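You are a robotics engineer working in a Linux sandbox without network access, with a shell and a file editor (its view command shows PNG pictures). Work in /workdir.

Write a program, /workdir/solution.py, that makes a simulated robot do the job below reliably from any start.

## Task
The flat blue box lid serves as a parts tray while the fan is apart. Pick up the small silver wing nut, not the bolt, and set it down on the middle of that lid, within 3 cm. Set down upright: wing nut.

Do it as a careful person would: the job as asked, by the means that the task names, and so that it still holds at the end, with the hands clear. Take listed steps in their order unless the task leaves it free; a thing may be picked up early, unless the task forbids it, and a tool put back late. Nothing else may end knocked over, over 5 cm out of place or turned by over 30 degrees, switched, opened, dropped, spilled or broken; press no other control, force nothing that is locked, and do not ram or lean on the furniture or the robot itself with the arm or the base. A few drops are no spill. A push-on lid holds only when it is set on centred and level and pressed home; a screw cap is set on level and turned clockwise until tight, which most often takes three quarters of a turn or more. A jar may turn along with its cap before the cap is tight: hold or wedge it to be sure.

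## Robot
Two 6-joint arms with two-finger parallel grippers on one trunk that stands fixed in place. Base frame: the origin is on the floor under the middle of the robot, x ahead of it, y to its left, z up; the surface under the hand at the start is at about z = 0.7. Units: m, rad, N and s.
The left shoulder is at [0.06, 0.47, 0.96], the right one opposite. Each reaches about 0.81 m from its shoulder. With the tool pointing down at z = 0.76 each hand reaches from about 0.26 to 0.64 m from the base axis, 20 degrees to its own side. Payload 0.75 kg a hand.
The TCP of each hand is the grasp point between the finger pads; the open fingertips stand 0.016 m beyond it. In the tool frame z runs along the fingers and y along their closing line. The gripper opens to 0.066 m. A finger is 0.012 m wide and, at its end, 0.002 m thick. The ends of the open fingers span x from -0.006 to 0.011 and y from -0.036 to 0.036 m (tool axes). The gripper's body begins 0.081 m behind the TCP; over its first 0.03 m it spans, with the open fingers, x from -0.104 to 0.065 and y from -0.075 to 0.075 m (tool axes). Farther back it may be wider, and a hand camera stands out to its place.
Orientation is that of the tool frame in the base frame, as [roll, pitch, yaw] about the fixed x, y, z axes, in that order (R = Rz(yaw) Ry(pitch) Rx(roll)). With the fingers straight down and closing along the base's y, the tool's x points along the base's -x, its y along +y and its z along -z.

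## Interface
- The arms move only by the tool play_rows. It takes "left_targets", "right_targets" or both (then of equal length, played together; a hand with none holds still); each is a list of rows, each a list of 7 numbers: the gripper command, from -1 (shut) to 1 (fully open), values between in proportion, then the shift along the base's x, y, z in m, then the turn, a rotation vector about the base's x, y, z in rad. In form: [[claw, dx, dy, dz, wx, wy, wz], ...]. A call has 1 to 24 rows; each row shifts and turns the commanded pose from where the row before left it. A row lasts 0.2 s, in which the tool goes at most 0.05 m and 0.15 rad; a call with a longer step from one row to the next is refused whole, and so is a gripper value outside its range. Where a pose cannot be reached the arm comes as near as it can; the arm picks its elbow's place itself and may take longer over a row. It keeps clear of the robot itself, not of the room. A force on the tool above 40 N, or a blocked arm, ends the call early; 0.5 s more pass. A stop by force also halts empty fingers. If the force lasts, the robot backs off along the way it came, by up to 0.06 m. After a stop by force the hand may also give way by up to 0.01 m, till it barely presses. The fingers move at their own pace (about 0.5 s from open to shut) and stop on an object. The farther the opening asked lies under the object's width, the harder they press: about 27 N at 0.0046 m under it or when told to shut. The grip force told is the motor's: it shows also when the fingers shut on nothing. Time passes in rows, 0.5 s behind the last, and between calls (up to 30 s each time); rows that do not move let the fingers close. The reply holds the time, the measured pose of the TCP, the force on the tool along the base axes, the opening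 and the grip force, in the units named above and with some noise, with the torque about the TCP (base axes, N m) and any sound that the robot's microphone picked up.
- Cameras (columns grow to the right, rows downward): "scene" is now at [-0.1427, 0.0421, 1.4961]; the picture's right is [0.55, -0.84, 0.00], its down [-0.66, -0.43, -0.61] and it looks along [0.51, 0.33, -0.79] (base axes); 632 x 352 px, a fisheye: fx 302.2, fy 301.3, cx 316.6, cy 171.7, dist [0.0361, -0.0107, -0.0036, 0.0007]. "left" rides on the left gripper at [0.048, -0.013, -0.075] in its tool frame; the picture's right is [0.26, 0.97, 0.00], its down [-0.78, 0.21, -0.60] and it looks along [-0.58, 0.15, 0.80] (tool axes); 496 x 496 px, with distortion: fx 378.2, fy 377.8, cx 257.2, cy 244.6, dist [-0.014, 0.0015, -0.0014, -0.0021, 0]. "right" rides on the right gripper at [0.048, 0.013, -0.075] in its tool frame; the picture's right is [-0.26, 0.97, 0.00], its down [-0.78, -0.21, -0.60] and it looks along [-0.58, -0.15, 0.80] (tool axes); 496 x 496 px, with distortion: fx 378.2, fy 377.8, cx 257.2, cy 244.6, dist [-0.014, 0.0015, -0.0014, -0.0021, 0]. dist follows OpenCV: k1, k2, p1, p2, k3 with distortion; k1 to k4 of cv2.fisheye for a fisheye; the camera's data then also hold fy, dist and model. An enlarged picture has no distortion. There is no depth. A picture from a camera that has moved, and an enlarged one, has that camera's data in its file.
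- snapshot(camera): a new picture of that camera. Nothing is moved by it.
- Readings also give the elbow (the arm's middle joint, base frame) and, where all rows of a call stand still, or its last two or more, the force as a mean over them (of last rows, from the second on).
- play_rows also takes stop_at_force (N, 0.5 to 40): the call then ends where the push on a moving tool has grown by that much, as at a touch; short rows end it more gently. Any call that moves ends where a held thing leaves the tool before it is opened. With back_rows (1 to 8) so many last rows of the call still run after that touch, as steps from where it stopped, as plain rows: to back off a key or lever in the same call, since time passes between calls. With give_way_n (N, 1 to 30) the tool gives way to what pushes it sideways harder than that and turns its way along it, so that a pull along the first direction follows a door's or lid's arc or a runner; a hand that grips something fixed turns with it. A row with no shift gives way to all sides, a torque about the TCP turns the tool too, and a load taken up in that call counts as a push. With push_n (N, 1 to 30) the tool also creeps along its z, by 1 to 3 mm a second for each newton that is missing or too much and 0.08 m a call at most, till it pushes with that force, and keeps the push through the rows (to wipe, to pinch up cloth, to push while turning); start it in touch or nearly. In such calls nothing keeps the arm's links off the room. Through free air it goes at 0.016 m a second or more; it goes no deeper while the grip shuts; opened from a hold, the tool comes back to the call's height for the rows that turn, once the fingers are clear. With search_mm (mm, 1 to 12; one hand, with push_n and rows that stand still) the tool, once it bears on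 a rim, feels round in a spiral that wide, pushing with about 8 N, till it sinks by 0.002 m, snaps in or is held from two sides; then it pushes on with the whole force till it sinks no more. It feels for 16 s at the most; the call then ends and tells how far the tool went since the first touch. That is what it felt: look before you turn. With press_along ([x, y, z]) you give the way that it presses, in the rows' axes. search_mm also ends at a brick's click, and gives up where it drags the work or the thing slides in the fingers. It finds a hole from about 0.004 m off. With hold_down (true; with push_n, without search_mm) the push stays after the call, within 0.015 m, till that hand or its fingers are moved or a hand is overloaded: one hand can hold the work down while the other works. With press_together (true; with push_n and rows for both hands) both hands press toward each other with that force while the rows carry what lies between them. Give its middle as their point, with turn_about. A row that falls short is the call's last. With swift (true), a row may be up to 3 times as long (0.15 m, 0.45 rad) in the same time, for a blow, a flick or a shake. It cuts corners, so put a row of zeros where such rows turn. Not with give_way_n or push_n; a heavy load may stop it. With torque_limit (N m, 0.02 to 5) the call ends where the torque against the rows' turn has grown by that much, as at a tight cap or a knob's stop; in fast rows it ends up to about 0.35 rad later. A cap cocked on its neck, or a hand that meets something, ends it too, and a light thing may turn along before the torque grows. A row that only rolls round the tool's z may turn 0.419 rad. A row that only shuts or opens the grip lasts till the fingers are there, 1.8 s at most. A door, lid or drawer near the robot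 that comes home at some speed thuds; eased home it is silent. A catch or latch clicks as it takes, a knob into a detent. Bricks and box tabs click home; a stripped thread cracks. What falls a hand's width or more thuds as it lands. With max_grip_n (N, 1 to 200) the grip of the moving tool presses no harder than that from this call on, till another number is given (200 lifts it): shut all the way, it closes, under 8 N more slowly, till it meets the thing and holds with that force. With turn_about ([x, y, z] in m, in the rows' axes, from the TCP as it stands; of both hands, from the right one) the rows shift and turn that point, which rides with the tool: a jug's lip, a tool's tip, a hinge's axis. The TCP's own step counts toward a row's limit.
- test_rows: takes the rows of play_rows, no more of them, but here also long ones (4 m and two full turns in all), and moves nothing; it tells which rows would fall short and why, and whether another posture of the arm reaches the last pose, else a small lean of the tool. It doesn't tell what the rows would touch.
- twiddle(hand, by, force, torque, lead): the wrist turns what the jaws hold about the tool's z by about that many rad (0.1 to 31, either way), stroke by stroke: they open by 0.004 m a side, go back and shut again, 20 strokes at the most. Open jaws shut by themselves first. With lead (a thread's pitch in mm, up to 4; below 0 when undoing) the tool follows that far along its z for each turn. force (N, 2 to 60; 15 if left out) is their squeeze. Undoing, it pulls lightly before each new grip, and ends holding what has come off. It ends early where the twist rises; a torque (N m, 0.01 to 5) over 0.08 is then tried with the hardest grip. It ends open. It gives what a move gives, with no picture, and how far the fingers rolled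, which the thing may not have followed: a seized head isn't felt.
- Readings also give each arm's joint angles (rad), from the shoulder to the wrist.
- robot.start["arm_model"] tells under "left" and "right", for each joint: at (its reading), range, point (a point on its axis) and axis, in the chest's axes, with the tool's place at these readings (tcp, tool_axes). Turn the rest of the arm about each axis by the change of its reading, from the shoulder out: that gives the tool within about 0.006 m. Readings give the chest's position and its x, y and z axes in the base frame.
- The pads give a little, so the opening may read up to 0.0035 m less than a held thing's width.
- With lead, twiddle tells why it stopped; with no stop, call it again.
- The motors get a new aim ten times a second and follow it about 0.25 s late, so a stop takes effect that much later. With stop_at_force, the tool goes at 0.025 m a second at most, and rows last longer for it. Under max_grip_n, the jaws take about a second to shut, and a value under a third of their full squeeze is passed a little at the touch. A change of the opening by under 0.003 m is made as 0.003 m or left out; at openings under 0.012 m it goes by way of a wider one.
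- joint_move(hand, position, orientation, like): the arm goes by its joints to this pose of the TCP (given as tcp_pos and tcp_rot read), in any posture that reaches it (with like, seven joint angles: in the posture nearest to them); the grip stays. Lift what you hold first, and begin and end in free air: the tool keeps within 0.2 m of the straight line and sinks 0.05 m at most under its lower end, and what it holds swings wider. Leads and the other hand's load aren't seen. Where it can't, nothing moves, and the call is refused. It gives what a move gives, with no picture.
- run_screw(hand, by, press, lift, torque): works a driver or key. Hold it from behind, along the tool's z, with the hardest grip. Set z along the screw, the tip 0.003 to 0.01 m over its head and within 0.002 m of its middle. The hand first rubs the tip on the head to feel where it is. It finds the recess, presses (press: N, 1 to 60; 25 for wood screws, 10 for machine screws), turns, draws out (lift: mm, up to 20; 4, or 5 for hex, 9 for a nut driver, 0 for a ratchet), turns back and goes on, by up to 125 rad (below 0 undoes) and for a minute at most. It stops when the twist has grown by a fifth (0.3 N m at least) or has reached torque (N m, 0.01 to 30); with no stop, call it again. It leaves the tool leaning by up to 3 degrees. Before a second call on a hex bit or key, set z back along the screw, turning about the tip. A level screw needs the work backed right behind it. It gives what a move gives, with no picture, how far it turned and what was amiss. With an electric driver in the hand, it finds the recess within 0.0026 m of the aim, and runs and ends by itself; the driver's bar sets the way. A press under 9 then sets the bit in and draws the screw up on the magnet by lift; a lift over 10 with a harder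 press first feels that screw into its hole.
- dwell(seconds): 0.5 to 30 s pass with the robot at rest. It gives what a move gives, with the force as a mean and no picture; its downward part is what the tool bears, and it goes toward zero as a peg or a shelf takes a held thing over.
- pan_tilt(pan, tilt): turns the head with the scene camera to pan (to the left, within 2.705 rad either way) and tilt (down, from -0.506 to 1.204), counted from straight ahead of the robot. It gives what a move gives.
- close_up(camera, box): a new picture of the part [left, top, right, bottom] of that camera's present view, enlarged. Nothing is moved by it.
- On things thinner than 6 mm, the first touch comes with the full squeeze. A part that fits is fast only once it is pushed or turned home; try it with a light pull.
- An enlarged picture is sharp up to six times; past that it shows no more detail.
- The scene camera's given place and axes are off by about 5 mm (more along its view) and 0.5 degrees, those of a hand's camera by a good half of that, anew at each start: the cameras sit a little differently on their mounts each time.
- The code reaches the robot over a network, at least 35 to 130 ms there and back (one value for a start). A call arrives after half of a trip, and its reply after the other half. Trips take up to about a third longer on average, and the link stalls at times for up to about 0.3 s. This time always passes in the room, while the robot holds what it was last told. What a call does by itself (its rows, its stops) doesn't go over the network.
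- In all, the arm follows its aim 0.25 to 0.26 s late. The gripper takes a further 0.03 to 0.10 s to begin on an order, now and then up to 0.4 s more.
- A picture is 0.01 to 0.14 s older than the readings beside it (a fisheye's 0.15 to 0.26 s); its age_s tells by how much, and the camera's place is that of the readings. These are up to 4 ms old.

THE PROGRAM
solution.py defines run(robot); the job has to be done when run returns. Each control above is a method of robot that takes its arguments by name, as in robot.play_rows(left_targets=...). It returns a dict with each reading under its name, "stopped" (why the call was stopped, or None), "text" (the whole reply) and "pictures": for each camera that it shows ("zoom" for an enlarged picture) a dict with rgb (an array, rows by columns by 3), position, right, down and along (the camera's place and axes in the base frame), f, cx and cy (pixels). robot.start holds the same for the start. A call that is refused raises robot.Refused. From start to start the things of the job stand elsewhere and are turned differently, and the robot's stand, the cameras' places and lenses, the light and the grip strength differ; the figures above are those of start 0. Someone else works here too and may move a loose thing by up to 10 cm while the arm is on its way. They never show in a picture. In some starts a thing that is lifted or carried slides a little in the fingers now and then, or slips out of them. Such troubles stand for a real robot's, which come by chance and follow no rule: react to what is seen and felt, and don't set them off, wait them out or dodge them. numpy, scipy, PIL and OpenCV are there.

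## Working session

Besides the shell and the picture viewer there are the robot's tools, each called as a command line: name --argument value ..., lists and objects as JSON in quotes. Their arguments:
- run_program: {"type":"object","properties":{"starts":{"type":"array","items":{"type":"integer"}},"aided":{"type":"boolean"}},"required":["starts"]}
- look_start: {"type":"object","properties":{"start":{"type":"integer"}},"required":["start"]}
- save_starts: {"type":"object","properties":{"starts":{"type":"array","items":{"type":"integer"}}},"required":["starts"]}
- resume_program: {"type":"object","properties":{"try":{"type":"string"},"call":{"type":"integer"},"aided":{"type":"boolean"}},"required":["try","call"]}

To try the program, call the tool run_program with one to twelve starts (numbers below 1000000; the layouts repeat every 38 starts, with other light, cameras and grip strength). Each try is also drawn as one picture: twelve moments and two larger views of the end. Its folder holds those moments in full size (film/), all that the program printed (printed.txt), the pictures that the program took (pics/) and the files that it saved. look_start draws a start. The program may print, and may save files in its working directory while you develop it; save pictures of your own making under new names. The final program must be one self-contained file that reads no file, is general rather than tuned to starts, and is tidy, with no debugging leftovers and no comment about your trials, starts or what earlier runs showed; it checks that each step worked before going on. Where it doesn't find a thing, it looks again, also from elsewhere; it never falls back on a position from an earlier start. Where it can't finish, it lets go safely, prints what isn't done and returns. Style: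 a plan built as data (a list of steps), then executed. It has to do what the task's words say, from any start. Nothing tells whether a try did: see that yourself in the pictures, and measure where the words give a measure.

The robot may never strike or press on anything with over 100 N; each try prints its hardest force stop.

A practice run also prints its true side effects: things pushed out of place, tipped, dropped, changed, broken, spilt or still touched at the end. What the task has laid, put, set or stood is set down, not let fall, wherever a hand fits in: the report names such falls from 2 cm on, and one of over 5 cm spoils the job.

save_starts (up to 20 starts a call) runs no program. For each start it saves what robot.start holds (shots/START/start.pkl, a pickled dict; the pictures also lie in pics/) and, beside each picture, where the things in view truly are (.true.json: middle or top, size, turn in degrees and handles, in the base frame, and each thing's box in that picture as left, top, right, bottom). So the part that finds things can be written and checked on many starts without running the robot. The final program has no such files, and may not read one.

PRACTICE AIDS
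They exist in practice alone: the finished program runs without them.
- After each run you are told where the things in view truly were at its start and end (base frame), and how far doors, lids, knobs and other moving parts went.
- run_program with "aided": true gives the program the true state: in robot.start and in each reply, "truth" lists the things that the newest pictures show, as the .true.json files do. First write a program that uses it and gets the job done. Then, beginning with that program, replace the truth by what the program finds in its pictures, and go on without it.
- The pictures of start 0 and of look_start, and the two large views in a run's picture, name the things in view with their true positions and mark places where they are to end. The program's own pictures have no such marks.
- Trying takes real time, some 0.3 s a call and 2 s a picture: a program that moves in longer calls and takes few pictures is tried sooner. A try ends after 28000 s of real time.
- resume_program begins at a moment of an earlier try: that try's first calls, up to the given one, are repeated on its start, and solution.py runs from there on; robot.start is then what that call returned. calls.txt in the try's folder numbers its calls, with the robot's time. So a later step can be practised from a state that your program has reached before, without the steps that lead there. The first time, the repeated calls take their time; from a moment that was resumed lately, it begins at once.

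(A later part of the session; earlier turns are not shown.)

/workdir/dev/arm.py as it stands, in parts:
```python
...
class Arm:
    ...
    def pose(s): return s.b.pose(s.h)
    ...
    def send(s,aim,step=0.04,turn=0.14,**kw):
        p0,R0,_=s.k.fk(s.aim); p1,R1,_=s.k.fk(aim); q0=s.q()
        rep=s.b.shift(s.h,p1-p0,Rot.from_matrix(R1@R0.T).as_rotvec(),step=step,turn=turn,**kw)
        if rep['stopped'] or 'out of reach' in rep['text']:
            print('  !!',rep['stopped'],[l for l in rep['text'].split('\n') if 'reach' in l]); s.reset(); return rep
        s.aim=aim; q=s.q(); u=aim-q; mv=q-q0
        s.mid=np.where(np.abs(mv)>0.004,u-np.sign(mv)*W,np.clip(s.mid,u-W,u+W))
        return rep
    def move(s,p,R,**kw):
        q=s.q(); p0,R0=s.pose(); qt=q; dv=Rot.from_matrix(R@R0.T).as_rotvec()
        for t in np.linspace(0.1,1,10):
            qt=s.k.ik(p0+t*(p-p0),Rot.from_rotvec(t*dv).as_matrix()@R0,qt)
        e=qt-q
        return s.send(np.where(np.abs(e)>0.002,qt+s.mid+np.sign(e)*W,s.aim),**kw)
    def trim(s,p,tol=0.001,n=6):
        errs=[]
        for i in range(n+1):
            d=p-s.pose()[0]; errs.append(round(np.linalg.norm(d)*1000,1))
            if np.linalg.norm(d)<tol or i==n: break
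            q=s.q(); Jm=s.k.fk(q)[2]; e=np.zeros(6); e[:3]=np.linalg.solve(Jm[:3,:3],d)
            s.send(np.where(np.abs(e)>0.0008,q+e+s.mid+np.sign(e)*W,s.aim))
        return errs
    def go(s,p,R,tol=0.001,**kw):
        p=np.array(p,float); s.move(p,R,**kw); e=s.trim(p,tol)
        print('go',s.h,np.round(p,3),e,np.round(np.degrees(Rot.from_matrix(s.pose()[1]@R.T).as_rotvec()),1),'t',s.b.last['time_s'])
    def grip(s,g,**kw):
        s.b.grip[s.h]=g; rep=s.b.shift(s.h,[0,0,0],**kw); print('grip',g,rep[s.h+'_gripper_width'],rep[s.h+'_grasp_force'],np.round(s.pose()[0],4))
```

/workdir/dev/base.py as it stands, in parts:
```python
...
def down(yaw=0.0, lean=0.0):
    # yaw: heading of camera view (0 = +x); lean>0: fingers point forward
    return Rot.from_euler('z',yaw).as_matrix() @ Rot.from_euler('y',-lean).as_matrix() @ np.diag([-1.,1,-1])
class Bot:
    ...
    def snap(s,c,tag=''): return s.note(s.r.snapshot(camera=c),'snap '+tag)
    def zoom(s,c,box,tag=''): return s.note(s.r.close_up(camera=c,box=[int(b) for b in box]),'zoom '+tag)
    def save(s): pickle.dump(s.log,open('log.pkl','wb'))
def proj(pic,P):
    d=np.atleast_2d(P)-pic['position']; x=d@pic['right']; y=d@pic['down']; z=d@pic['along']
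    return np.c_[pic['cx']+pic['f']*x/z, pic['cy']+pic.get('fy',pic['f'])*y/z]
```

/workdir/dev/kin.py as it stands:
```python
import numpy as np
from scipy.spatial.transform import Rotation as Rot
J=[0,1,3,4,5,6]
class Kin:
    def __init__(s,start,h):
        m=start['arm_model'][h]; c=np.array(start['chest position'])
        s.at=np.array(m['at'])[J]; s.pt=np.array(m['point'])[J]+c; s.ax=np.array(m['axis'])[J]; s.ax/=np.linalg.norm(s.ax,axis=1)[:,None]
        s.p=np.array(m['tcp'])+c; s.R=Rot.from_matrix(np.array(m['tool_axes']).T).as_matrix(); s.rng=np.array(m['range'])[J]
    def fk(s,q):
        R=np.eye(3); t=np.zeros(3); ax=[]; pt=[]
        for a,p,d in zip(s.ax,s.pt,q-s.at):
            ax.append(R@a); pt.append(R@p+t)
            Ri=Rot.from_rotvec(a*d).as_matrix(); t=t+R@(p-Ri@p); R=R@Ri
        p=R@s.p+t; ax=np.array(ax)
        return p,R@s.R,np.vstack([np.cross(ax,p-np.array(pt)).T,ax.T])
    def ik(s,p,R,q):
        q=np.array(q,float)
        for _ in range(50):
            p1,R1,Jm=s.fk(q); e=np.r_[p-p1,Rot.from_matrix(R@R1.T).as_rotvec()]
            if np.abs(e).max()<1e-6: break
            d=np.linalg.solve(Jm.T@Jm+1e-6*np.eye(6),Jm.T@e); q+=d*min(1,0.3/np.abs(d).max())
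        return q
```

```bash
cd /workdir; cat > dev/a1.py <<'E'
import sys; sys.path.insert(0,'dev')
from kin import *; import pickle
np.set_printoptions(precision=1,suppress=True,linewidth=200)
for f,sl in (('runs/005_start0/log.pkl',slice(1,12)),('runs/006_start0/log.pkl',slice(24,38))):
  L=pickle.load(open(f,'rb')); st=L[0][1]; k=Kin(st,'right')
  for (t,r) in L[sl]:
    if 'right_tcp_pos' not in r: continue
    q=np.array(r['right_joint angles'])[J]; p,R,Jm=k.fk(q); Rm=Rot.from_euler('xyz',r['right_tcp_rot']).as_matrix()
    print(r['right_tcp_pos'],r['right_tcp_rot'],q*1000,'roterr',Rot.from_matrix(R@Rm.T).as_rotvec()*1000,'| L',r['left_tcp_rot'],np.array(r['left_joint angles'])[[4,5,6]]*1000)
E
python3 dev/a1.py
```

```text
[0.3782, -0.1061, 0.8016] [-3.134, 0.002, 3.138] [ 855.  658. 1475.   -7. 1016.  860.] roterr [-1.8  1.4  1.5] | L [3.131, -0.009, 3.14] [   2. 1513.  951.]
[0.3787, -0.1049, 0.8006] [-3.134, 0.002, 3.138] [ 855.  663. 1470.   -7. 1014.  862.] roterr [-0.3  0.1 -0.5] | L [3.131, -0.009, 3.14] [   2. 1513.  951.]
[0.3788, -0.1047, 0.8007] [-3.134, 0.004, 3.138] [ 855.  663. 1468.   -7. 1014.  862.] roterr [ 1.2  0.8 -0.5] | L [3.131, -0.009, 3.14] [   2. 1513.  951.]
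[0.3793, -0.104, 0.8007] [-3.136, 0.004, 3.138] [ 857.  663. 1466.   -7. 1014.  862.] roterr [ 0.7 -0.5  1.5] | L [3.131, -0.009, 3.14] [   2. 1511.  951.]
[0.3788, -0.1041, 0.7983] [-3.135, 0.002, 3.138] [ 857.  668. 1466.   -7. 1012.  864.] roterr [-0.6 -0.6 -0.5] | L [3.131, -0.009, 3.14] [   2. 1511.  951.]
[0.3797, -0.1031, 0.7964] [-3.138, 0.005, 3.138] [ 857.  674. 1464.   -7. 1002.  864.] roterr [ 1.  -1.4 -0.5] | L [3.131, -0.009, 3.14] [   2. 1511.  951.]
[0.3798, -0.103, 0.7963] [-3.138, 0.007, 3.138] [ 857.  674. 1464.   -7. 1002.  864.] roterr [ 1.   0.6 -0.5] | L [3.131, -0.009, 3.14] [   2. 1511.  951.]
[0.3792, -0.1035, 0.7963] [-3.135, 0.004, 3.138] [ 857.  674. 1464.   -7. 1007.  864.] roterr [ 0.2  0.8 -0.5] | L [3.131, -0.009, 3.14] [   2. 1511.  951.]
[0.3782, -0.1045, 0.7965] [-3.13, -0.002, 3.138] [ 857.  674. 1464.   -7. 1016.  864.] roterr [-1.6  0.6 -0.5] | L [3.131, -0.009, 3.14] [   2. 1511.  951.]
[0.3775, -0.1052, 0.7967] [-3.124, -0.006, 3.138] [ 857.  674. 1463.   -7. 1021.  864.] roterr [ 1.3 -0.8 -0.6] | L [3.131, -0.009, 3.14] [   2. 1511.  951.]
[0.3768, -0.106, 0.7973] [-3.121, -0.009, 3.138] [ 857.  674. 1461.   -7. 1030.  864.] roterr [-1.   0.8 -0.6] | L [3.131, -0.009, 3.14] [   2. 1511.  951.]
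[0.3814, -0.1981, 0.7225] [-3.14, 0.03, 2.304] [ 716.  675. 1792.  -47.  675. 1590.] roterr [ 0.8 -1.2 -0.4] | L [-3.129, 0.0, 3.14] [  12. 1196.  379.]
[0.3809, -0.1983, 0.7207] [-3.14, 0.03, 2.304] [ 717.  681. 1792.  -47.  672. 1590.] roterr [-1.1  1.1  0.6] | L [-3.129, 0.0, 3.14] [  12. 1196.  379.]
[0.3805, -0.1985, 0.7182] [-3.138, 0.03, 2.304] [ 717.  686. 1792.  -47.  667. 1590.] roterr [ 0.4 -0.2  0.8] | L [-3.129, 0.0, 3.14] [  12. 1196.  379.]
[0.3802, -0.1989, 0.7175] [-3.136, 0.03, 2.304] [ 717.  688. 1792.  -47.  667. 1590.] roterr [ 0.4 -0.2  0.9] | L [-3.129, 0.002, 3.141] [  12. 1196.  379.]
[0.3804, -0.1988, 0.7175] [-3.136, 0.029, 2.306] [ 717.  688. 1792.  -49.  667. 1590.] roterr [-1.3 -1.7  0.5] | L [-3.129, 0.002, 3.141] [  12. 1196.  379.]
[0.3805, -0.1986, 0.7175] [-3.138, 0.031, 2.306] [ 717.  688. 1792.  -49.  665. 1590.] roterr [ 0.2 -0.3  0.5] | L [-3.129, 0.002, 3.141] [  12. 1196.  379.]
[0.3807, -0.1985, 0.7175] [-3.138, 0.031, 2.306] [ 717.  688. 1791.  -49.  665. 1590.] roterr [ 0.9 -1.   0.5] | L [-3.129, 0.002, 3.141] [  12. 1196.  379.]
[0.3808, -0.1982, 0.7176] [-3.138, 0.031, 2.306] [ 717.  688. 1791.  -49.  665. 1590.] roterr [ 0.9 -1.   0.5] | L [-3.129, 0.002, 3.141] [  12. 1196.  379.]
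[0.3809, -0.1981, 0.7176] [-3.14, 0.031, 2.306] [ 717.  688. 1791.  -49.  665. 1590.] roterr [-0.4  0.4  0.4] | L [-3.129, 0.002, 3.141] [  12. 1196.  379.]
[0.3811, -0.198, 0.7176] [-3.14, 0.031, 2.306] [ 717.  688. 1791.  -49.  663. 1592.] roterr [ 1.  -1.1 -1.5] | L [-3.129, 0.002, 3.141] [  12. 1196.  379.]
[0.378, -0.2, 0.7178] [-3.135, 0.031, 2.309] [ 719.  682. 1803.  -49.  663. 1588.] roterr [ 0.3 -0.2  1.6] | L [-3.131, 0.002, 3.14] [  10. 1197.  379.]
```

```bash
cd /workdir; sed -i 's/^W=.*/W=np.array([3,18,6,3,4,3])*1e-3/; s/errs.append(round(np.linalg.norm(d)\*1000,1))/errs.append(round(float(np.linalg.norm(d))*1000,1))/; s/tol=0.001\b/tol=0.0015/g' dev/arm.py
cat >> dev/arm.py <<'E'
    def lower(s,zmin,step=0.002):
        zs=[s.pose()[0][2]]; stall=0; moved=False
        for i in range(30):
            if zs[-1]<zmin: break
            s.send(s.aim+np.linalg.solve(s.k.fk(s.q())[2],[0,0,-step,0,0,0])); zs.append(s.pose()[0][2])
            if zs[-2]-zs[-1]>0.3*step: moved=True; stall=0
            elif moved or i>6: stall+=1
            if stall==2:
                print('   F',s.b.last[s.h+'_ft_force']); s.send(s.aim+np.linalg.solve(s.k.fk(s.q())[2],[0,0,2*step,0,0,0])); break
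        print('  lower',np.round((np.array(zs)-0.7)*1000,1).tolist(),s.b.last[s.h+'_ft_force'])
E
cat > dev/e3.py <<'E'
def run(robot):
    b=Bot(robot); a=Arm(b,'right'); l=Arm(b,'left'); h='right'
    def nt(tag):
        rep=b.snap(h,tag); t=b.truth['wing nut']; print(tag,t['centre'],t['yaw'],t['tilt'],t['foot_top_z'],'tcp',a.pose()[0],b.last[h+'_gripper_width'])
        return np.array(t['centre']),np.radians((t['yaw']+90)%180-90)
    l.go([0.35,0.35,0.95],down(0),tol=0.01)
    nut,yaw=nt('start')
    for z in (0.85,0.78,0.76):
        a.go([*nut[:2],z],down(yaw),tol=0.004); nut,yaw=nt('look')
    R=down(yaw)
    a.go([*nut[:2],0.745],R); a.grip(0.2); nt('hover'); a.go([*nut[:2],0.727],R); 
    a.lower(0.7205); nt('low')
    a.grip(-1); nt('gripped'); b.zoom(h,[170,110,350,290])
    a.go([*nut[:2],0.76],R,tol=0.003); nt('lifted'); b.zoom(h,[170,110,350,290])
    t=b.truth['box lid']; c=np.array(t['centre'][:2]); ly=np.radians(t['yaw']); ax=np.array([np.cos(ly),np.sin(ly)]); R=down(ly)
    for off in (-0.028,0,-0.006,-0.012,-0.018):
        xy=c+off*ax
        a.go([*xy,0.765],R,tol=0.003); a.go([*xy,0.748],R,tol=0.002); a.lower(0.72)
        nt(f'down {off}'); a.grip(-0.2); n,_=nt('open'); print('OFF',(n[:2]-c)@ax); a.grip(-1); 
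        a.go([*xy,0.765],R,tol=0.004)
    b.save()
E
cat dev/base.py dev/kin.py dev/arm.py dev/e3.py > solution.py; echo "import sys,os
sys.stdout.reconfigure(line_buffering=True) if hasattr(sys.stdout,'reconfigure') else None" > /dev/null
```

```text
(no output)
```

run_program --starts '[0]' --aided true

```text
start 0: the program ran to its end; ended at 97 s after 128 calls; force stops 0; side effects: wing nut tipped; picture: runs/008_start0/film.png
truly, at the start (base frame, m): wing nut middle [0.384, -0.197, 0.71], turned 129.0 degrees; box lid middle [0.354, 0.034, 0.712], turned 9.0 degrees; bolt middle [0.45, -0.22, 0.709], turned -90.0 degrees; paint brush middle [0.56, -0.33, 0.708], turned 5.0 degrees; sponge middle [0.68, -0.165, 0.716]
truly, at the end (base frame, m): wing nut middle [0.348, 0.085, 0.725], turned 134.0 degrees; box lid middle [0.356, 0.031, 0.712], turned 9.0 degrees; bolt middle [0.45, -0.22, 0.709], turned -90.0 degrees; sponge middle [0.68, -0.165, 0.716]; paint brush middle [0.56, -0.33, 0.708], turned 5.0 degrees
73] -174.0 50 [0.709, 0.751] tcp [0.3262 0.0341 0.7463] 0.0269
OFF -0.008048751375822316
grip -1 0.0 21.1 [0.3262 0.0344 0.7465]
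go right [0.326 0.03  0.765] [2.3] [ 0.1 -0.2 -0.1] t 39.3
go right [0.354 0.034 0.765] [4.5, 0.8] [0.3 0.1 0.4] t 40.9
go right [0.354 0.034 0.748] [1.5] [-0.2 -0.3 -0.1] t 41.7
   F [-13.9, -24.7, 10.2]
  lower [48.4, 46.9, 44.2, 44.1, 40.6, 38.8, 38.7, 36.9, 36.7, 36.7] [-4.4, -8.2, 4.7]
down 0 [0.344, 0.056, 0.73] -178.0 50 [0.709, 0.751] tcp [0.3561 0.0373 0.7367] 0.0
grip -0.2 0.0259 0.0 [0.356  0.0378 0.7372]
open [0.348, 0.088, 0.725] 134.0 114 [0.715, 0.734] tcp [0.356  0.0378 0.7372] 0.0259
OFF 0.002521331068601634
grip -1 0.0 21.3 [0.3563 0.0376 0.7372]
go right [0.354 0.034 0.765] [13.6, 2.0] [-0.2  0.6 -0. ] t 54.0
go right [0.348 0.033 0.765] [1.1] [-0.1 -0.1  0. ] t 54.8
go right [0.348 0.033 0.748] [5.3, 1.3] [-0.   0.2 -0.4] t 56.3
   F [-14.0, -22.7, 9.7]
  lower [47.2, 45.1, 44.5, 41.6, 39.1, 37.5, 36.6, 36.5, 36.5] [-13.1, -22.8, 5.1]
down -0.006 [0.348, 0.089, 0.725] 134.0 114 [0.715, 0.734] tcp [0.3485 0.0345 0.7365] 0.0
grip -0.2 0.026 0.0 [0.3485 0.0347 0.7372]
open [0.348, 0.088, 0.725] 134.0 114 [0.715, 0.734] tcp [0.3485 0.0347 0.7372] 0.026
OFF 0.002521331068601634
grip -1 0.0 21.0 [0.3481 0.0347 0.7367]
go right [0.348 0.033 0.765] [9.2, 1.3] [-0.   0.3  0.1] t 67.7
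go right [0.342 0.032 0.765] [1.6] [0.2 0.1 0.1] t 68.5
go right [0.342 0.032 0.748] [5.8, 2.4, 3.2, 1.3] [ 0.  -0.3 -0.5] t 71.6
   F [1.1, 0.9, 2.1]
  lower [47.5, 47.1, 47.3, 47.7, 47.4, 47.1, 47.1, 47.1, 47.3, 47.3] [1.6, 1.8, -0.9]
down -0.012 [0.348, 0.088, 0.725] 134.0 114 [0.715, 0.734] tcp [0.3439 0.0352 0.7472] 0.0
grip -0.2 0.026 0.0 [0.3436 0.0352 0.7471]
open [0.348, 0.088, 0.725] 134.0 114 [0.715, 0.734] tcp [0.3436 0.0352 0.7471] 0.026
OFF 0.002521331068601634
grip -1 0.0 21.5 [0.3433 0.0351 0.7467]
go right [0.342 0.032 0.765] [3.3] [ 0.8 -0.3  0.2] t 82.8
go right [0.336 0.031 0.765] [3.1, 4.5, 1.7] [-0.3 -0.2  0.3] t 85.4
go right [0.336 0.031 0.748] [1.2] [ 0.4 -0.2 -0.1] t 86.2
   F [-10.6, -21.4, 10.5]
  lower [47.7, 44.0, 43.1, 39.9, 37.4, 36.6, 36.6, 36.6] [-5.6, -9.3, 7.7]
down -0.018 [0.348, 0.088, 0.725] 134.0 114 [0.715, 0.734] tcp [0.3354 0.0318 0.7365] 0.0
grip -0.2 0.0257 0.1 [0.3349 0.0333 0.7372]
open [0.348, 0.085, 0.725] 134.0 114 [0.715, 0.734] tcp [0.3349 0.0333 0.7372] 0.0257
OFF 0.002052027673480943
grip -1 0.0 21.0 [0.3351 0.0317 0.7372]
go right [0.336 0.031 0.765] [7.5, 1.0] [-0.2  0.3  0. ] t 97.0
```

```bash
cd /workdir; d=$(ls -d runs/* | tail -1); cut -c1-200 $d/printed.txt | head -48; ls $d/pics | grep png | tr '\n' ' '
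```

```text
go left [0.35 0.35 0.95] [7.6] [-0.6 -0.2  0. ] t 2.2
start [0.384, -0.197, 0.71] 129.0 0 [0.7, 0.719] tcp [ 0.3928 -0.2785  0.9412] 0.066
go right [ 0.384 -0.197  0.85 ] [4.5, 1.4] [-0.8 -0.3 -0.2] t 5.0
look [0.384, -0.197, 0.71] 129.0 0 [0.7, 0.719] tcp [ 0.3844 -0.1961  0.849 ] 0.066
go right [ 0.384 -0.197  0.78 ] [2.4] [ 0.1 -0.3 -0.1] t 6.3
look [0.384, -0.197, 0.71] 129.0 0 [0.7, 0.719] tcp [ 0.3842 -0.1975  0.7823] 0.066
go right [ 0.384 -0.197  0.76 ] [3.0] [-0.5  0.4 -0.1] t 7.2
look [0.384, -0.197, 0.71] 129.0 0 [0.7, 0.719] tcp [ 0.3827 -0.1992  0.7585] 0.066
go right [ 0.384 -0.197  0.745] [0.9] [-0.   0.2 -0.1] t 8.0
grip 0.2 0.04 0.0 [ 0.3865 -0.1957  0.7441]
hover [0.384, -0.197, 0.71] 129.0 0 [0.7, 0.719] tcp [ 0.3865 -0.1957  0.7441] 0.04
go right [ 0.384 -0.197  0.727] [1.9, 1.8, 0.8] [ 0.4 -0.3 -0. ] t 11.4
  lower [27.1, 27.8, 27.9, 28.0, 28.1, 28.0, 28.1, 27.8, 25.8, 23.8, 21.6, 19.2] [-6.4, -6.7, 5.4]
low [0.384, -0.197, 0.71] 129.0 0 [0.7, 0.719] tcp [ 0.3863 -0.1941  0.7192] 0.04
grip -1 0.0019 26.5 [ 0.3866 -0.1941  0.7192]
gripped [0.392, -0.196, 0.711] 130.0 6 [0.699, 0.722] tcp [ 0.3866 -0.1941  0.7192] 0.0019
go right [ 0.384 -0.197  0.76 ] [1.4] [ 0.   0.1 -0. ] t 22.3
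lifted [0.389, -0.198, 0.751] 130.0 4 [0.74, 0.762] tcp [ 0.3842 -0.1961  0.7589] 0.0019
go right [0.326 0.03  0.765] [4.8, 3.1, 1.4] [0.6 0.6 0.9] t 26.4
go right [0.326 0.03  0.748] [2.3, 1.8] [ 0.  -0.2 -0.1] t 28.0
   F [-0.6, -2.7, 3.1]
  lower [46.3, 46.5, 46.7, 46.9, 46.8, 46.7, 46.6, 46.8, 46.6, 46.5] [6.5, 12.5, -1.1]
down -0.028 [0.332, 0.043, 0.738] -170.0 7 [0.726, 0.749] tcp [0.3267 0.0348 0.7463] 0.0019
grip -0.2 0.0269 0.1 [0.3262 0.0341 0.7463]
open [0.343, 0.052, 0.73] -174.0 50 [0.709, 0.751] tcp [0.3262 0.0341 0.7463] 0.0269
OFF -0.008048751375822316
grip -1 0.0 21.1 [0.3262 0.0344 0.7465]
go right [0.326 0.03  0.765] [2.3] [ 0.1 -0.2 -0.1] t 39.3
go right [0.354 0.034 0.765] [4.5, 0.8] [0.3 0.1 0.4] t 40.9
go right [0.354 0.034 0.748] [1.5] [-0.2 -0.3 -0.1] t 41.7
   F [-13.9, -24.7, 10.2]
  lower [48.4, 46.9, 44.2, 44.1, 40.6, 38.8, 38.7, 36.9, 36.7, 36.7] [-4.4, -8.2, 4.7]
down 0 [0.344, 0.056, 0.73] -178.0 50 [0.709, 0.751] tcp [0.3561 0.0373 0.7367] 0.0
grip -0.2 0.0259 0.0 [0.356  0.0378 0.7372]
open [0.348, 0.088, 0.725] 134.0 114 [0.715, 0.734] tcp [0.356  0.0378 0.7372] 0.0259
OFF 0.002521331068601634
grip -1 0.0 21.3 [0.3563 0.0376 0.7372]
go right [0.354 0.034 0.765] [13.6, 2.0] [-0.2  0.6 -0. ] t 54.0
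go right [0.348 0.033 0.765] [1.1] [-0.1 -0.1  0. ] t 54.8
go right [0.348 0.033 0.748] [5.3, 1.3] [-0.   0.2 -0.4] t 56.3
   F [-14.0, -22.7, 9.7]
  lower [47.2, 45.1, 44.5, 41.6, 39.1, 37.5, 36.6, 36.5, 36.5] [-13.1, -22.8, 5.1]
down -0.006 [0.348, 0.089, 0.725] 134.0 114 [0.715, 0.734] tcp [0.3485 0.0345 0.7365] 0.0
grip -0.2 0.026 0.0 [0.3485 0.0347 0.7372]
open [0.348, 0.088, 0.725] 134.0 114 [0.715, 0.734] tcp [0.3485 0.0347 0.7372] 0.026
OFF 0.002521331068601634
grip -1 0.0 21.0 [0.3481 0.0347 0.7367]
go right [0.348 0.033 0.765] [9.2, 1.3] [-0.   0.3  0.1] t 67.7
000_left.png 000_right.png 000_scene.png 002_right.png 006_right.png 008_right.png 010_right.png 013_right.png 030_right.png 032_right.png 034_zoom.png 036_right.png 037_zoom.png 055_right.png 058_right.png 076_right.png 078_right.png 096_right.png 099_right.png 120_right.png 123_right.png 140_right.png 142_right.png 
```

```bash
cd /workdir; cat > dev/mont.py <<'E'
import sys,cv2,numpy as np
def mont(ims,n,size=None,out='/workdir/dev/v.png'):
    if size: ims=[cv2.resize(i,(size,size),interpolation=cv2.INTER_AREA) for i in ims]
    while len(ims)%n: ims.append(np.zeros_like(ims[0]))
    cv2.imwrite(out,np.vstack([np.hstack(ims[i:i+n]) for i in range(0,len(ims),n)]))
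if __name__=='__main__':
    d=sys.argv[1]; mont([cv2.imread(f'{d}/pics/{n}.png') for n in sys.argv[4:]],int(sys.argv[2]),int(sys.argv[3]))
E
python3 dev/mont.py runs/008_start0 3 420 030_right 032_right 034_zoom 037_zoom 058_right 078_right
```

```text
(no output)
```

View /workdir/dev/v.png

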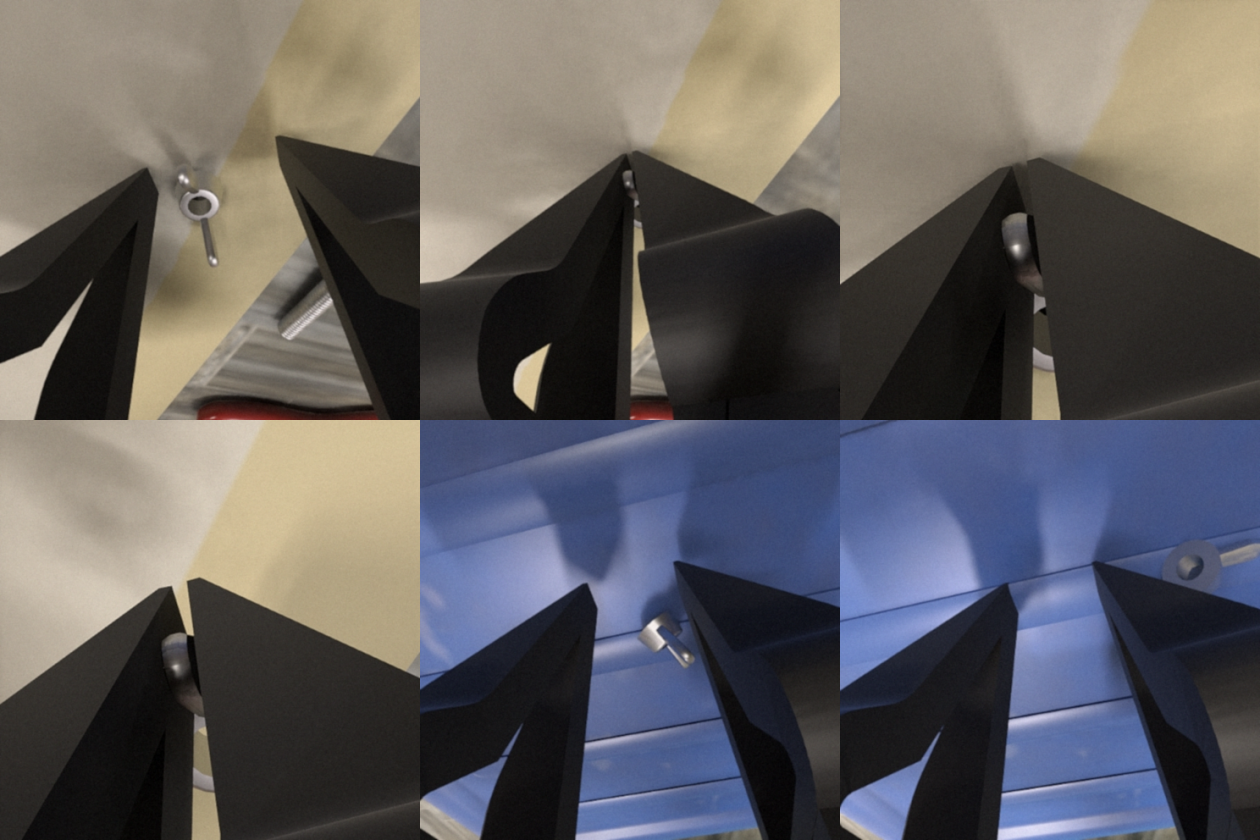

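```bash
cd /workdir; cat > dev/e5.py <<'E'
def run(robot):
    b=Bot(robot); a=Arm(b,'right'); l=Arm(b,'left'); h='right'
    l.move(np.array([0.35,0.38,0.95]),down(0))
    def nt(tag,r=0):
        rep=b.snap(h,tag); t=b.truth.get('wing nut')
        if t is None: return None,None
        if r:
            u,v=np.clip(proj(rep['pictures'][h],np.array(t['centre']))[0],r,496-r); b.zoom(h,[u-r,v-r,u+r,v+r],tag)
        return np.array(t['centre']),np.radians((t['yaw']+90)%180-90)
    a.move(np.array([0.30,-0.13,0.95]),down(0,-0.5)); nut,yaw=nt('survey',60)
    a.move(np.array([nut[0]-0.03,nut[1],0.83]),down(0,-0.2)); nut,yaw=nt('mid',70)
    a.move(np.array([nut[0],nut[1],0.78]),down(yaw)); nut,yaw=nt('hover',80)
    a.move(np.array([nut[0],nut[1],0.745]),down(yaw)); nut,yaw=nt('low',100)
    a.move(np.array([nut[0],nut[1],0.78]),down(yaw))
    y2=(yaw+np.pi/2+0.4+np.pi/2)%np.pi-np.pi/2-0.4
    d=np.array([np.cos(y2),np.sin(y2),0])
    a.move(np.array([nut[0],nut[1],0.78]),down(y2))
    a.move(np.array([nut[0],nut[1],0.76]),down(y2)); nt('side0',110)
    a.move(np.array([nut[0],nut[1],0.745])-0.02*d,down(y2,0.3)); nt('side1',110)
    a.move(np.array([nut[0],nut[1],0.735])-0.06*d,down(y2,0.3)); nt('side2',90)
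    b.save()
E
cat dev/base.py dev/kin.py dev/arm.py dev/e5.py > solution.py
```

```text
(no output)
```

run_program --starts '[0,13,15,22]' --aided true

```text
start 0: the program ran to its end; ended at 17 s after 24 calls; force stops 0; side effects: none; picture: runs/009_start0/film.png
truly, at the start (base frame, m): wing nut middle [0.384, -0.197, 0.71], turned 129.0 degrees; box lid middle [0.354, 0.034, 0.712], turned 9.0 degrees; bolt middle [0.45, -0.22, 0.709], turned -90.0 degrees; paint brush middle [0.56, -0.33, 0.708], turned 5.0 degrees; sponge middle [0.68, -0.165, 0.716]
truly, at the end (base frame, m): wing nut middle [0.384, -0.197, 0.71], turned 129.0 degrees; box lid middle [0.354, 0.034, 0.712], turned 9.0 degrees; bolt middle [0.45, -0.22, 0.709], turned -90.0 degrees; paint brush middle [0.56, -0.33, 0.708], turned 5.0 degrees; sponge middle [0.68, -0.165, 0.716]

start 13: the program ran to its end; ended at 15 s after 24 calls; force stops 0; side effects: none; picture: runs/009_start13/film.png
truly, at the start (base frame, m): wing nut middle [0.459, -0.104, 0.71], turned -34.0 degrees; box lid middle [0.441, 0.14, 0.712], turned 8.0 degrees; bolt middle [0.5, -0.12, 0.709], turned -90.0 degrees; paint brush middle [0.61, -0.23, 0.708], turned 5.0 degrees; sponge middle [0.73, -0.065, 0.716]; washing up bowl middle [0.84, 0.19, 0.775], turned -90.0 degrees
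truly, at the end (base frame, m): wing nut middle [0.459, -0.104, 0.71], turned -34.0 degrees; box lid middle [0.441, 0.14, 0.712], turned 8.0 degrees; bolt middle [0.5, -0.12, 0.709], turned -90.0 degrees; paint brush middle [0.61, -0.23, 0.708], turned 5.0 degrees; sponge middle [0.73, -0.065, 0.716]

start 15: the program ran to its end; ended at 16 s after 24 calls; force stops 0; side effects: none; picture: runs/009_start15/film.png
truly, at the start (base frame, m): wing nut middle [0.318, -0.166, 0.71], turned 137.0 degrees; box lid middle [0.455, 0.125, 0.712], turned -162.0 degrees; bolt middle [0.55, -0.17, 0.709], turned -90.0 degrees; paint brush middle [0.66, -0.28, 0.708], turned 5.0 degrees
truly, at the end (base frame, m): wing nut middle [0.318, -0.166, 0.71], turned 137.0 degrees; box lid middle [0.455, 0.125, 0.712], turned -162.0 degrees; bolt middle [0.55, -0.17, 0.709], turned -90.0 degrees; paint brush middle [0.66, -0.28, 0.708], turned 5.0 degrees

start 22: the program ran to its end; ended at 17 s after 24 calls; force stops 0; side effects: none; picture: runs/009_start22/film.png
truly, at the start (base frame, m): wing nut middle [0.438, -0.151, 0.71], turned -89.0 degrees; box lid middle [0.376, 0.152, 0.712], turned -71.0 degrees; bolt middle [0.5, -0.17, 0.709], turned -90.0 degrees; paint brush middle [0.61, -0.28, 0.708], turned 5.0 degrees
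truly, at the end (base frame, m): wing nut middle [0.438, -0.151, 0.71], turned -89.0 degrees; box lid middle [0.376, 0.152, 0.712], turned -71.0 degrees; bolt middle [0.5, -0.17, 0.709], turned -90.0 degrees; paint brush middle [0.61, -0.28, 0.708], turned 5.0 degrees; sponge middle [0.73, -0.115, 0.716]
```

```bash
cd /workdir; python3 -c "
import sys; sys.path.insert(0,'dev')
from mont import *; import glob
ims=[]
for s in (0,13,15,22):
    f=sorted(glob.glob(f'runs/009_start{s}/pics/*zoom.png')); print(len(f)); ims+=[cv2.imread(x) for x in f]
mont(ims,7,260)"
```

```text
7
7
7
7
```

View /workdir/dev/v.png

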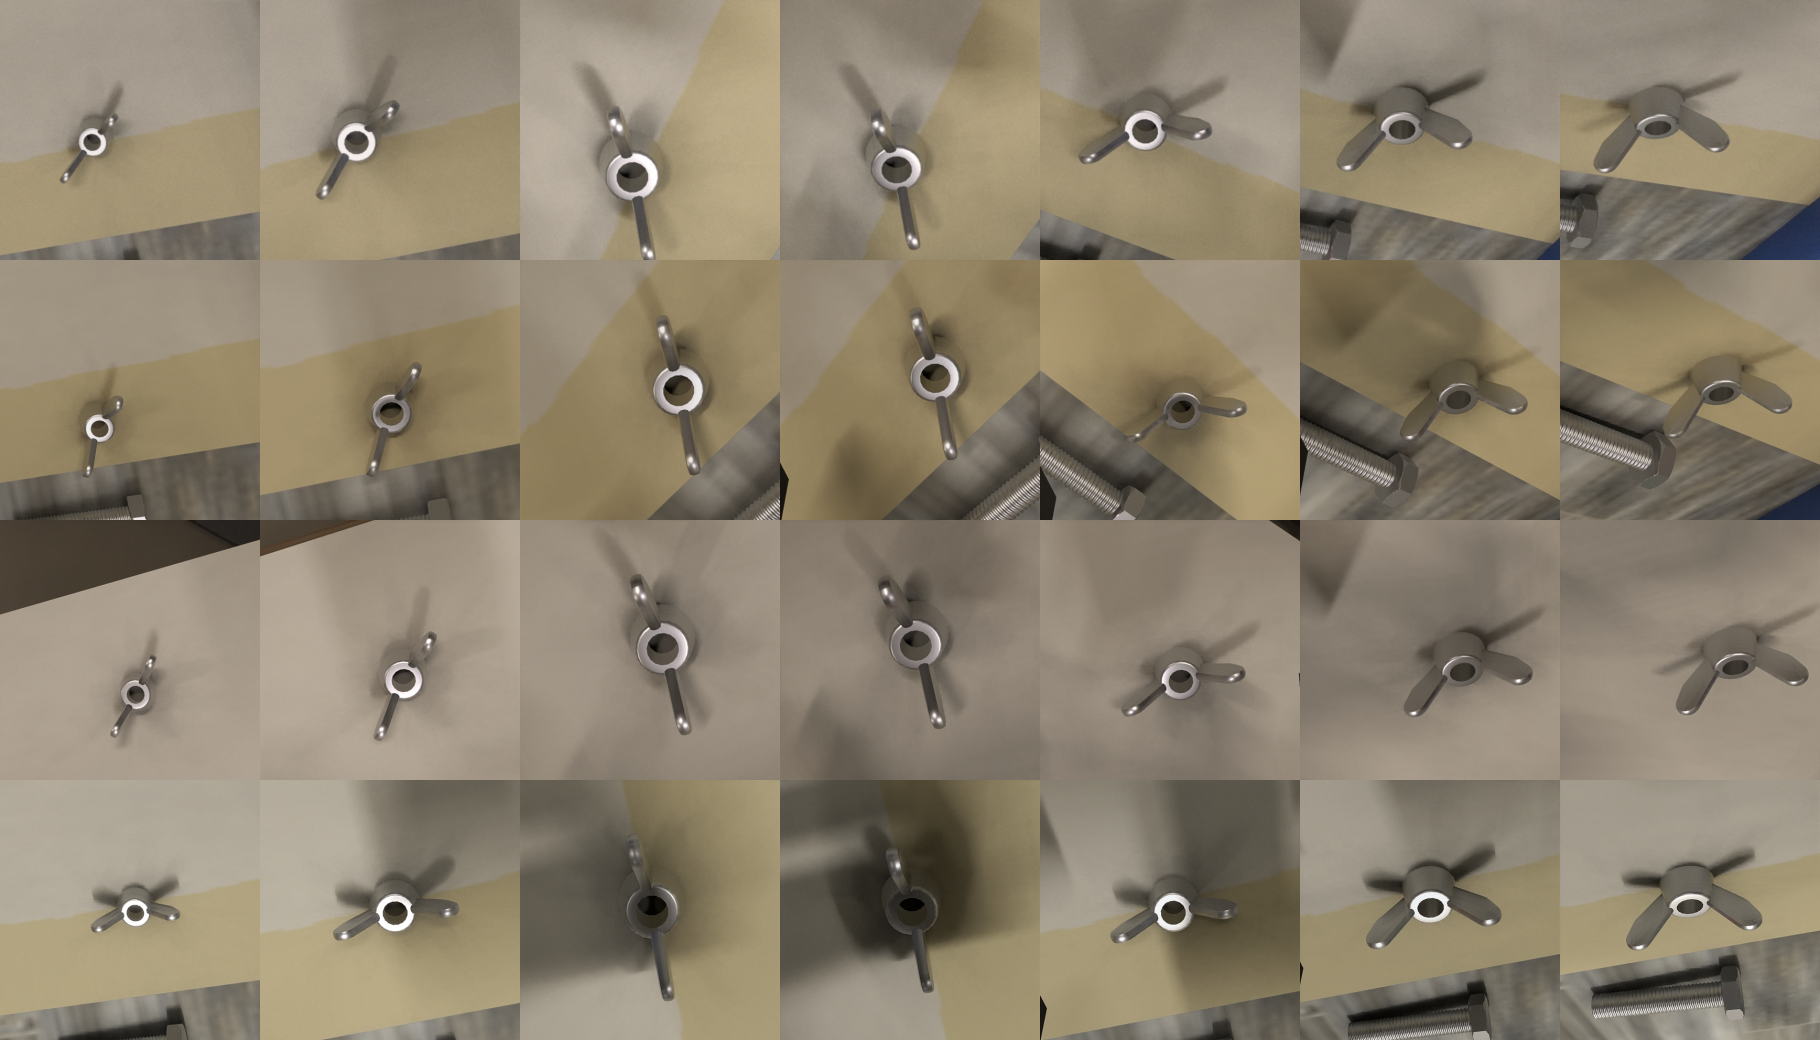

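```bash
cd /workdir; cat > dev/a3.py <<'E'
import sys; sys.path.insert(0,'dev')
from mont import *; import glob,json
ims=[]
for s,k,c in ((22,6,(240,260)),(0,6,(200,245))):
    f=sorted(glob.glob(f'runs/009_start{s}/pics/*zoom.png'))[k]; im=cv2.imread(f); print(f,open(f[:-3]+'json').read())
    x0,y0=c[0]-150,c[1]-120
    im=cv2.resize(im[y0:y0+220,x0:x0+300],None,fx=3,fy=3,interpolation=cv2.INTER_CUBIC)
    im=np.clip((im.astype(float)-50)*1.6,0,255).astype(np.uint8)
    for x in range(0,300,20): cv2.line(im,(x*3,0),(x*3,8),(0,0,255)); cv2.putText(im,str(x+x0),(x*3,20),0,0.4,(0,0,255))
    for y in range(0,220,20): cv2.line(im,(0,y*3),(8,y*3),(0,0,255)); cv2.putText(im,str(y+y0),(10,y*3+4),0,0.4,(0,0,255))
    print(x0,y0); ims.append(im)
mont(ims,2)
E
python3 dev/a3.py
```

```text
runs/009_start22/pics/027_zoom.png {"position": [0.3092, -0.1399, 0.7921], "right": [0.223, 0.9714, 0.0815], "down": [0.5641, -0.1968, 0.802], "along": [0.795, -0.1329, -0.5917], "f": 1036.9, "cx": 173.6, "cy": 188.4, "age_s": 0.034}
90 140
runs/009_start0/pics/026_zoom.png {"position": [0.2756, -0.2671, 0.7929], "right": [-0.4161, 0.9052, 0.0872], "down": [0.565, 0.1822, 0.8047], "along": [0.7126, 0.384, -0.5872], "f": 1036.9, "cx": 173.6, "cy": 199.5, "age_s": 0.1}
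50 125
```

View /workdir/dev/v.png

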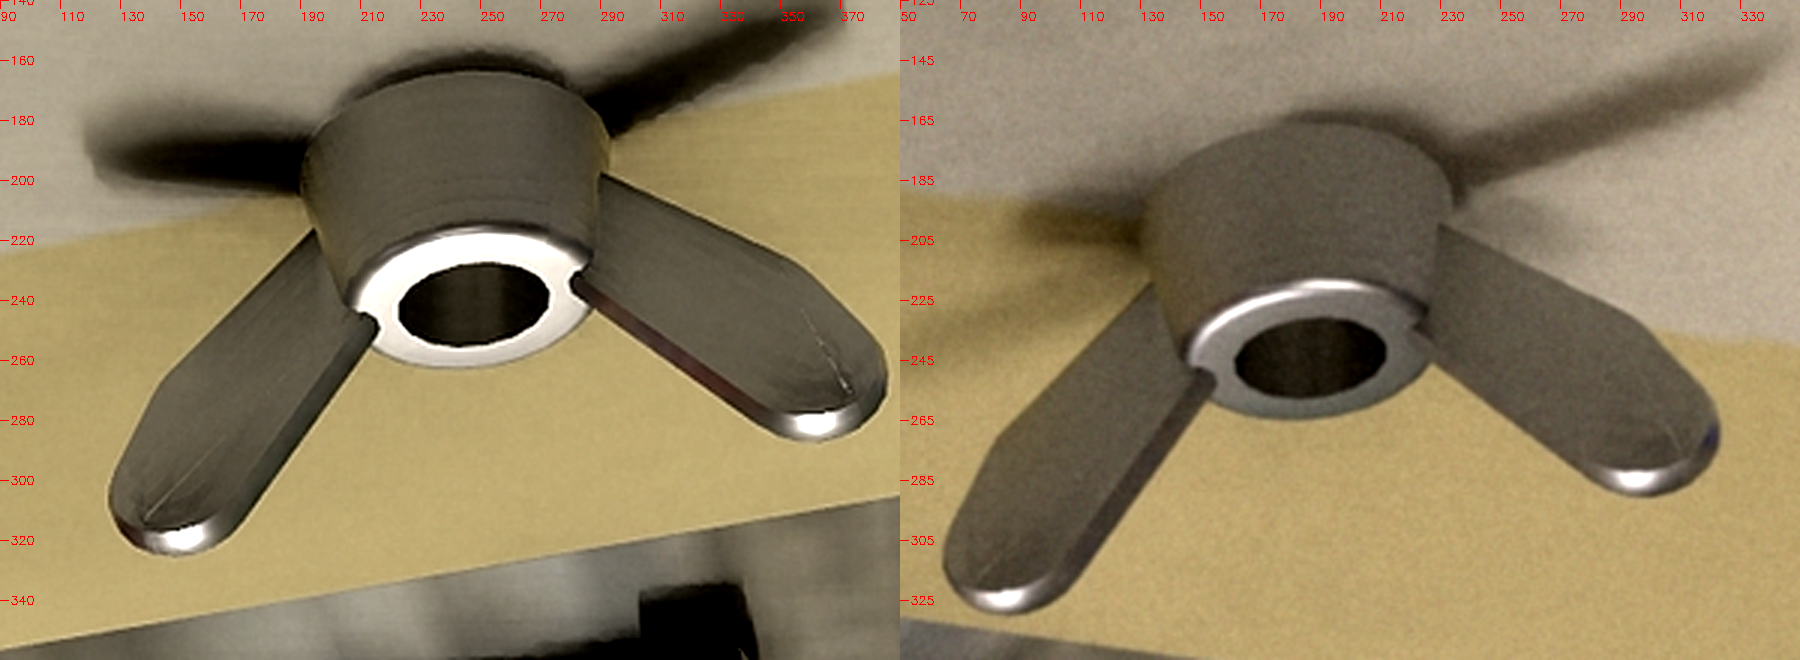

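```bash
cd /workdir; cat runs/005_start0/pics/058_scene.json runs/005_start0/pics/059_zoom.json; echo; cat > dev/a4.py <<'E'
import sys; sys.path.insert(0,'dev')
from mont import *; import pickle
from scipy.spatial.transform import Rotation as Rot
np.set_printoptions(precision=3,suppress=True,linewidth=200)
ims=[]
for s in range(0,12):
    d=pickle.load(open(f'shots/{s}/start.pkl','rb'))
    h='right'; p=d['pictures'][h]; R=Rot.from_euler('xyz',d[h+'_tcp_rot']).as_matrix(); sc=d['pictures']['scene']
    print(s,R.T@(p['position']-d[h+'_tcp_pos'])*1000,R.T@p['along'],p['f'],p['cx'],p['cy'],p['dist'][:2],p['rgb'].shape[:2],'|',sc['f'],sc['model'],sc['dist'][:2],sc['rgb'].shape[:2],sc['position'])
    ims.append(p['rgb'][...,::-1].copy())
mont(ims,6,310)
E
python3 dev/a4.py
```

```text
{"position": [-0.1325, -0.0075, 1.4934], "right": [-0.1001, -0.995, 0.0], "down": [-0.8093, 0.0815, -0.5818], "along": [0.5788, -0.0583, -0.8134], "f": 302.2, "cx": 316.6, "cy": 171.7, "fy": 301.3, "dist": [0.0361, -0.0107, -0.0036, 0.0007], "model": "fisheye", "age_s": 0.225}{"position": [-0.1325, -0.0075, 1.4934], "right": [-0.1002, -0.995, 0.0], "down": [-0.8093, 0.0815, -0.5818], "along": [0.5788, -0.0583, -0.8134], "f": 1317.1, "cx": 244.0, "cy": 415.6, "age_s": 0.238}
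0 [ 48.953  11.81  -74.654] [-0.579 -0.151  0.801] 378.2 257.2 244.6 [-0.014  0.002] (496, 496) | 302.2 fisheye [ 0.036 -0.011] (352, 632) [-0.143  0.042  1.496]
1 [ 47.55   13.484 -74.722] [-0.577 -0.152  0.802] 378.2 257.2 244.6 [-0.014  0.002] (496, 496) | 302.2 fisheye [ 0.036 -0.011] (352, 632) [-0.144 -0.001  1.482]
2 [ 48.621  13.439 -74.236] [-0.578 -0.152  0.802] 378.2 257.2 244.6 [-0.014  0.002] (496, 496) | 302.2 fisheye [ 0.036 -0.011] (352, 632) [-0.138  0.009  1.488]
3 [ 47.351  13.532 -74.796] [-0.576 -0.154  0.802] 378.2 257.2 244.6 [-0.014  0.002] (496, 496) | 302.2 fisheye [ 0.036 -0.011] (352, 632) [-0.143  0.004  1.482]
4 [ 47.249  13.188 -74.309] [-0.576 -0.154  0.803] 378.2 257.2 244.6 [-0.014  0.002] (496, 496) | 302.2 fisheye [ 0.036 -0.011] (352, 632) [-0.158  0.034  1.479]
5 [ 47.079  12.313 -74.71 ] [-0.576 -0.153  0.803] 378.2 257.2 244.6 [-0.014  0.002] (496, 496) | 302.2 fisheye [ 0.036 -0.011] (352, 632) [-0.128  0.039  1.51 ]
6 [ 49.128  12.086 -74.588] [-0.577 -0.153  0.802] 378.2 257.2 244.6 [-0.014  0.002] (496, 496) | 302.2 fisheye [ 0.036 -0.011] (352, 632) [-0.125  0.026  1.511]
7 [ 48.078  11.79  -74.699] [-0.577 -0.151  0.803] 378.2 257.2 244.6 [-0.014  0.002] (496, 496) | 302.2 fisheye [ 0.036 -0.011] (352, 632) [-0.15   0.03   1.483]
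8 [ 47.615  12.011 -74.537] [-0.576 -0.154  0.803] 378.2 257.2 244.6 [-0.014  0.002] (496, 496) | 302.2 fisheye [ 0.036 -0.011] (352, 632) [-0.132 -0.015  1.496]
9 [ 48.828  12.239 -74.668] [-0.576 -0.152  0.803] 378.2 257.2 244.6 [-0.014  0.002] (496, 496) | 302.2 fisheye [ 0.036 -0.011] (352, 632) [-0.151 -0.012  1.477]
10 [ 47.688  12.265 -74.468] [-0.576 -0.153  0.803] 378.2 257.2 244.6 [-0.014  0.002] (496, 496) | 302.2 fisheye [ 0.036 -0.011] (352, 632) [-0.157  0.027  1.477]
11 [ 47.302  13.441 -74.556] [-0.577 -0.152  0.803] 378.2 257.2 244.6 [-0.014  0.002] (496, 496) | 302.2 fisheye [ 0.036 -0.011] (352, 632) [-0.15   0.004  1.477]
```

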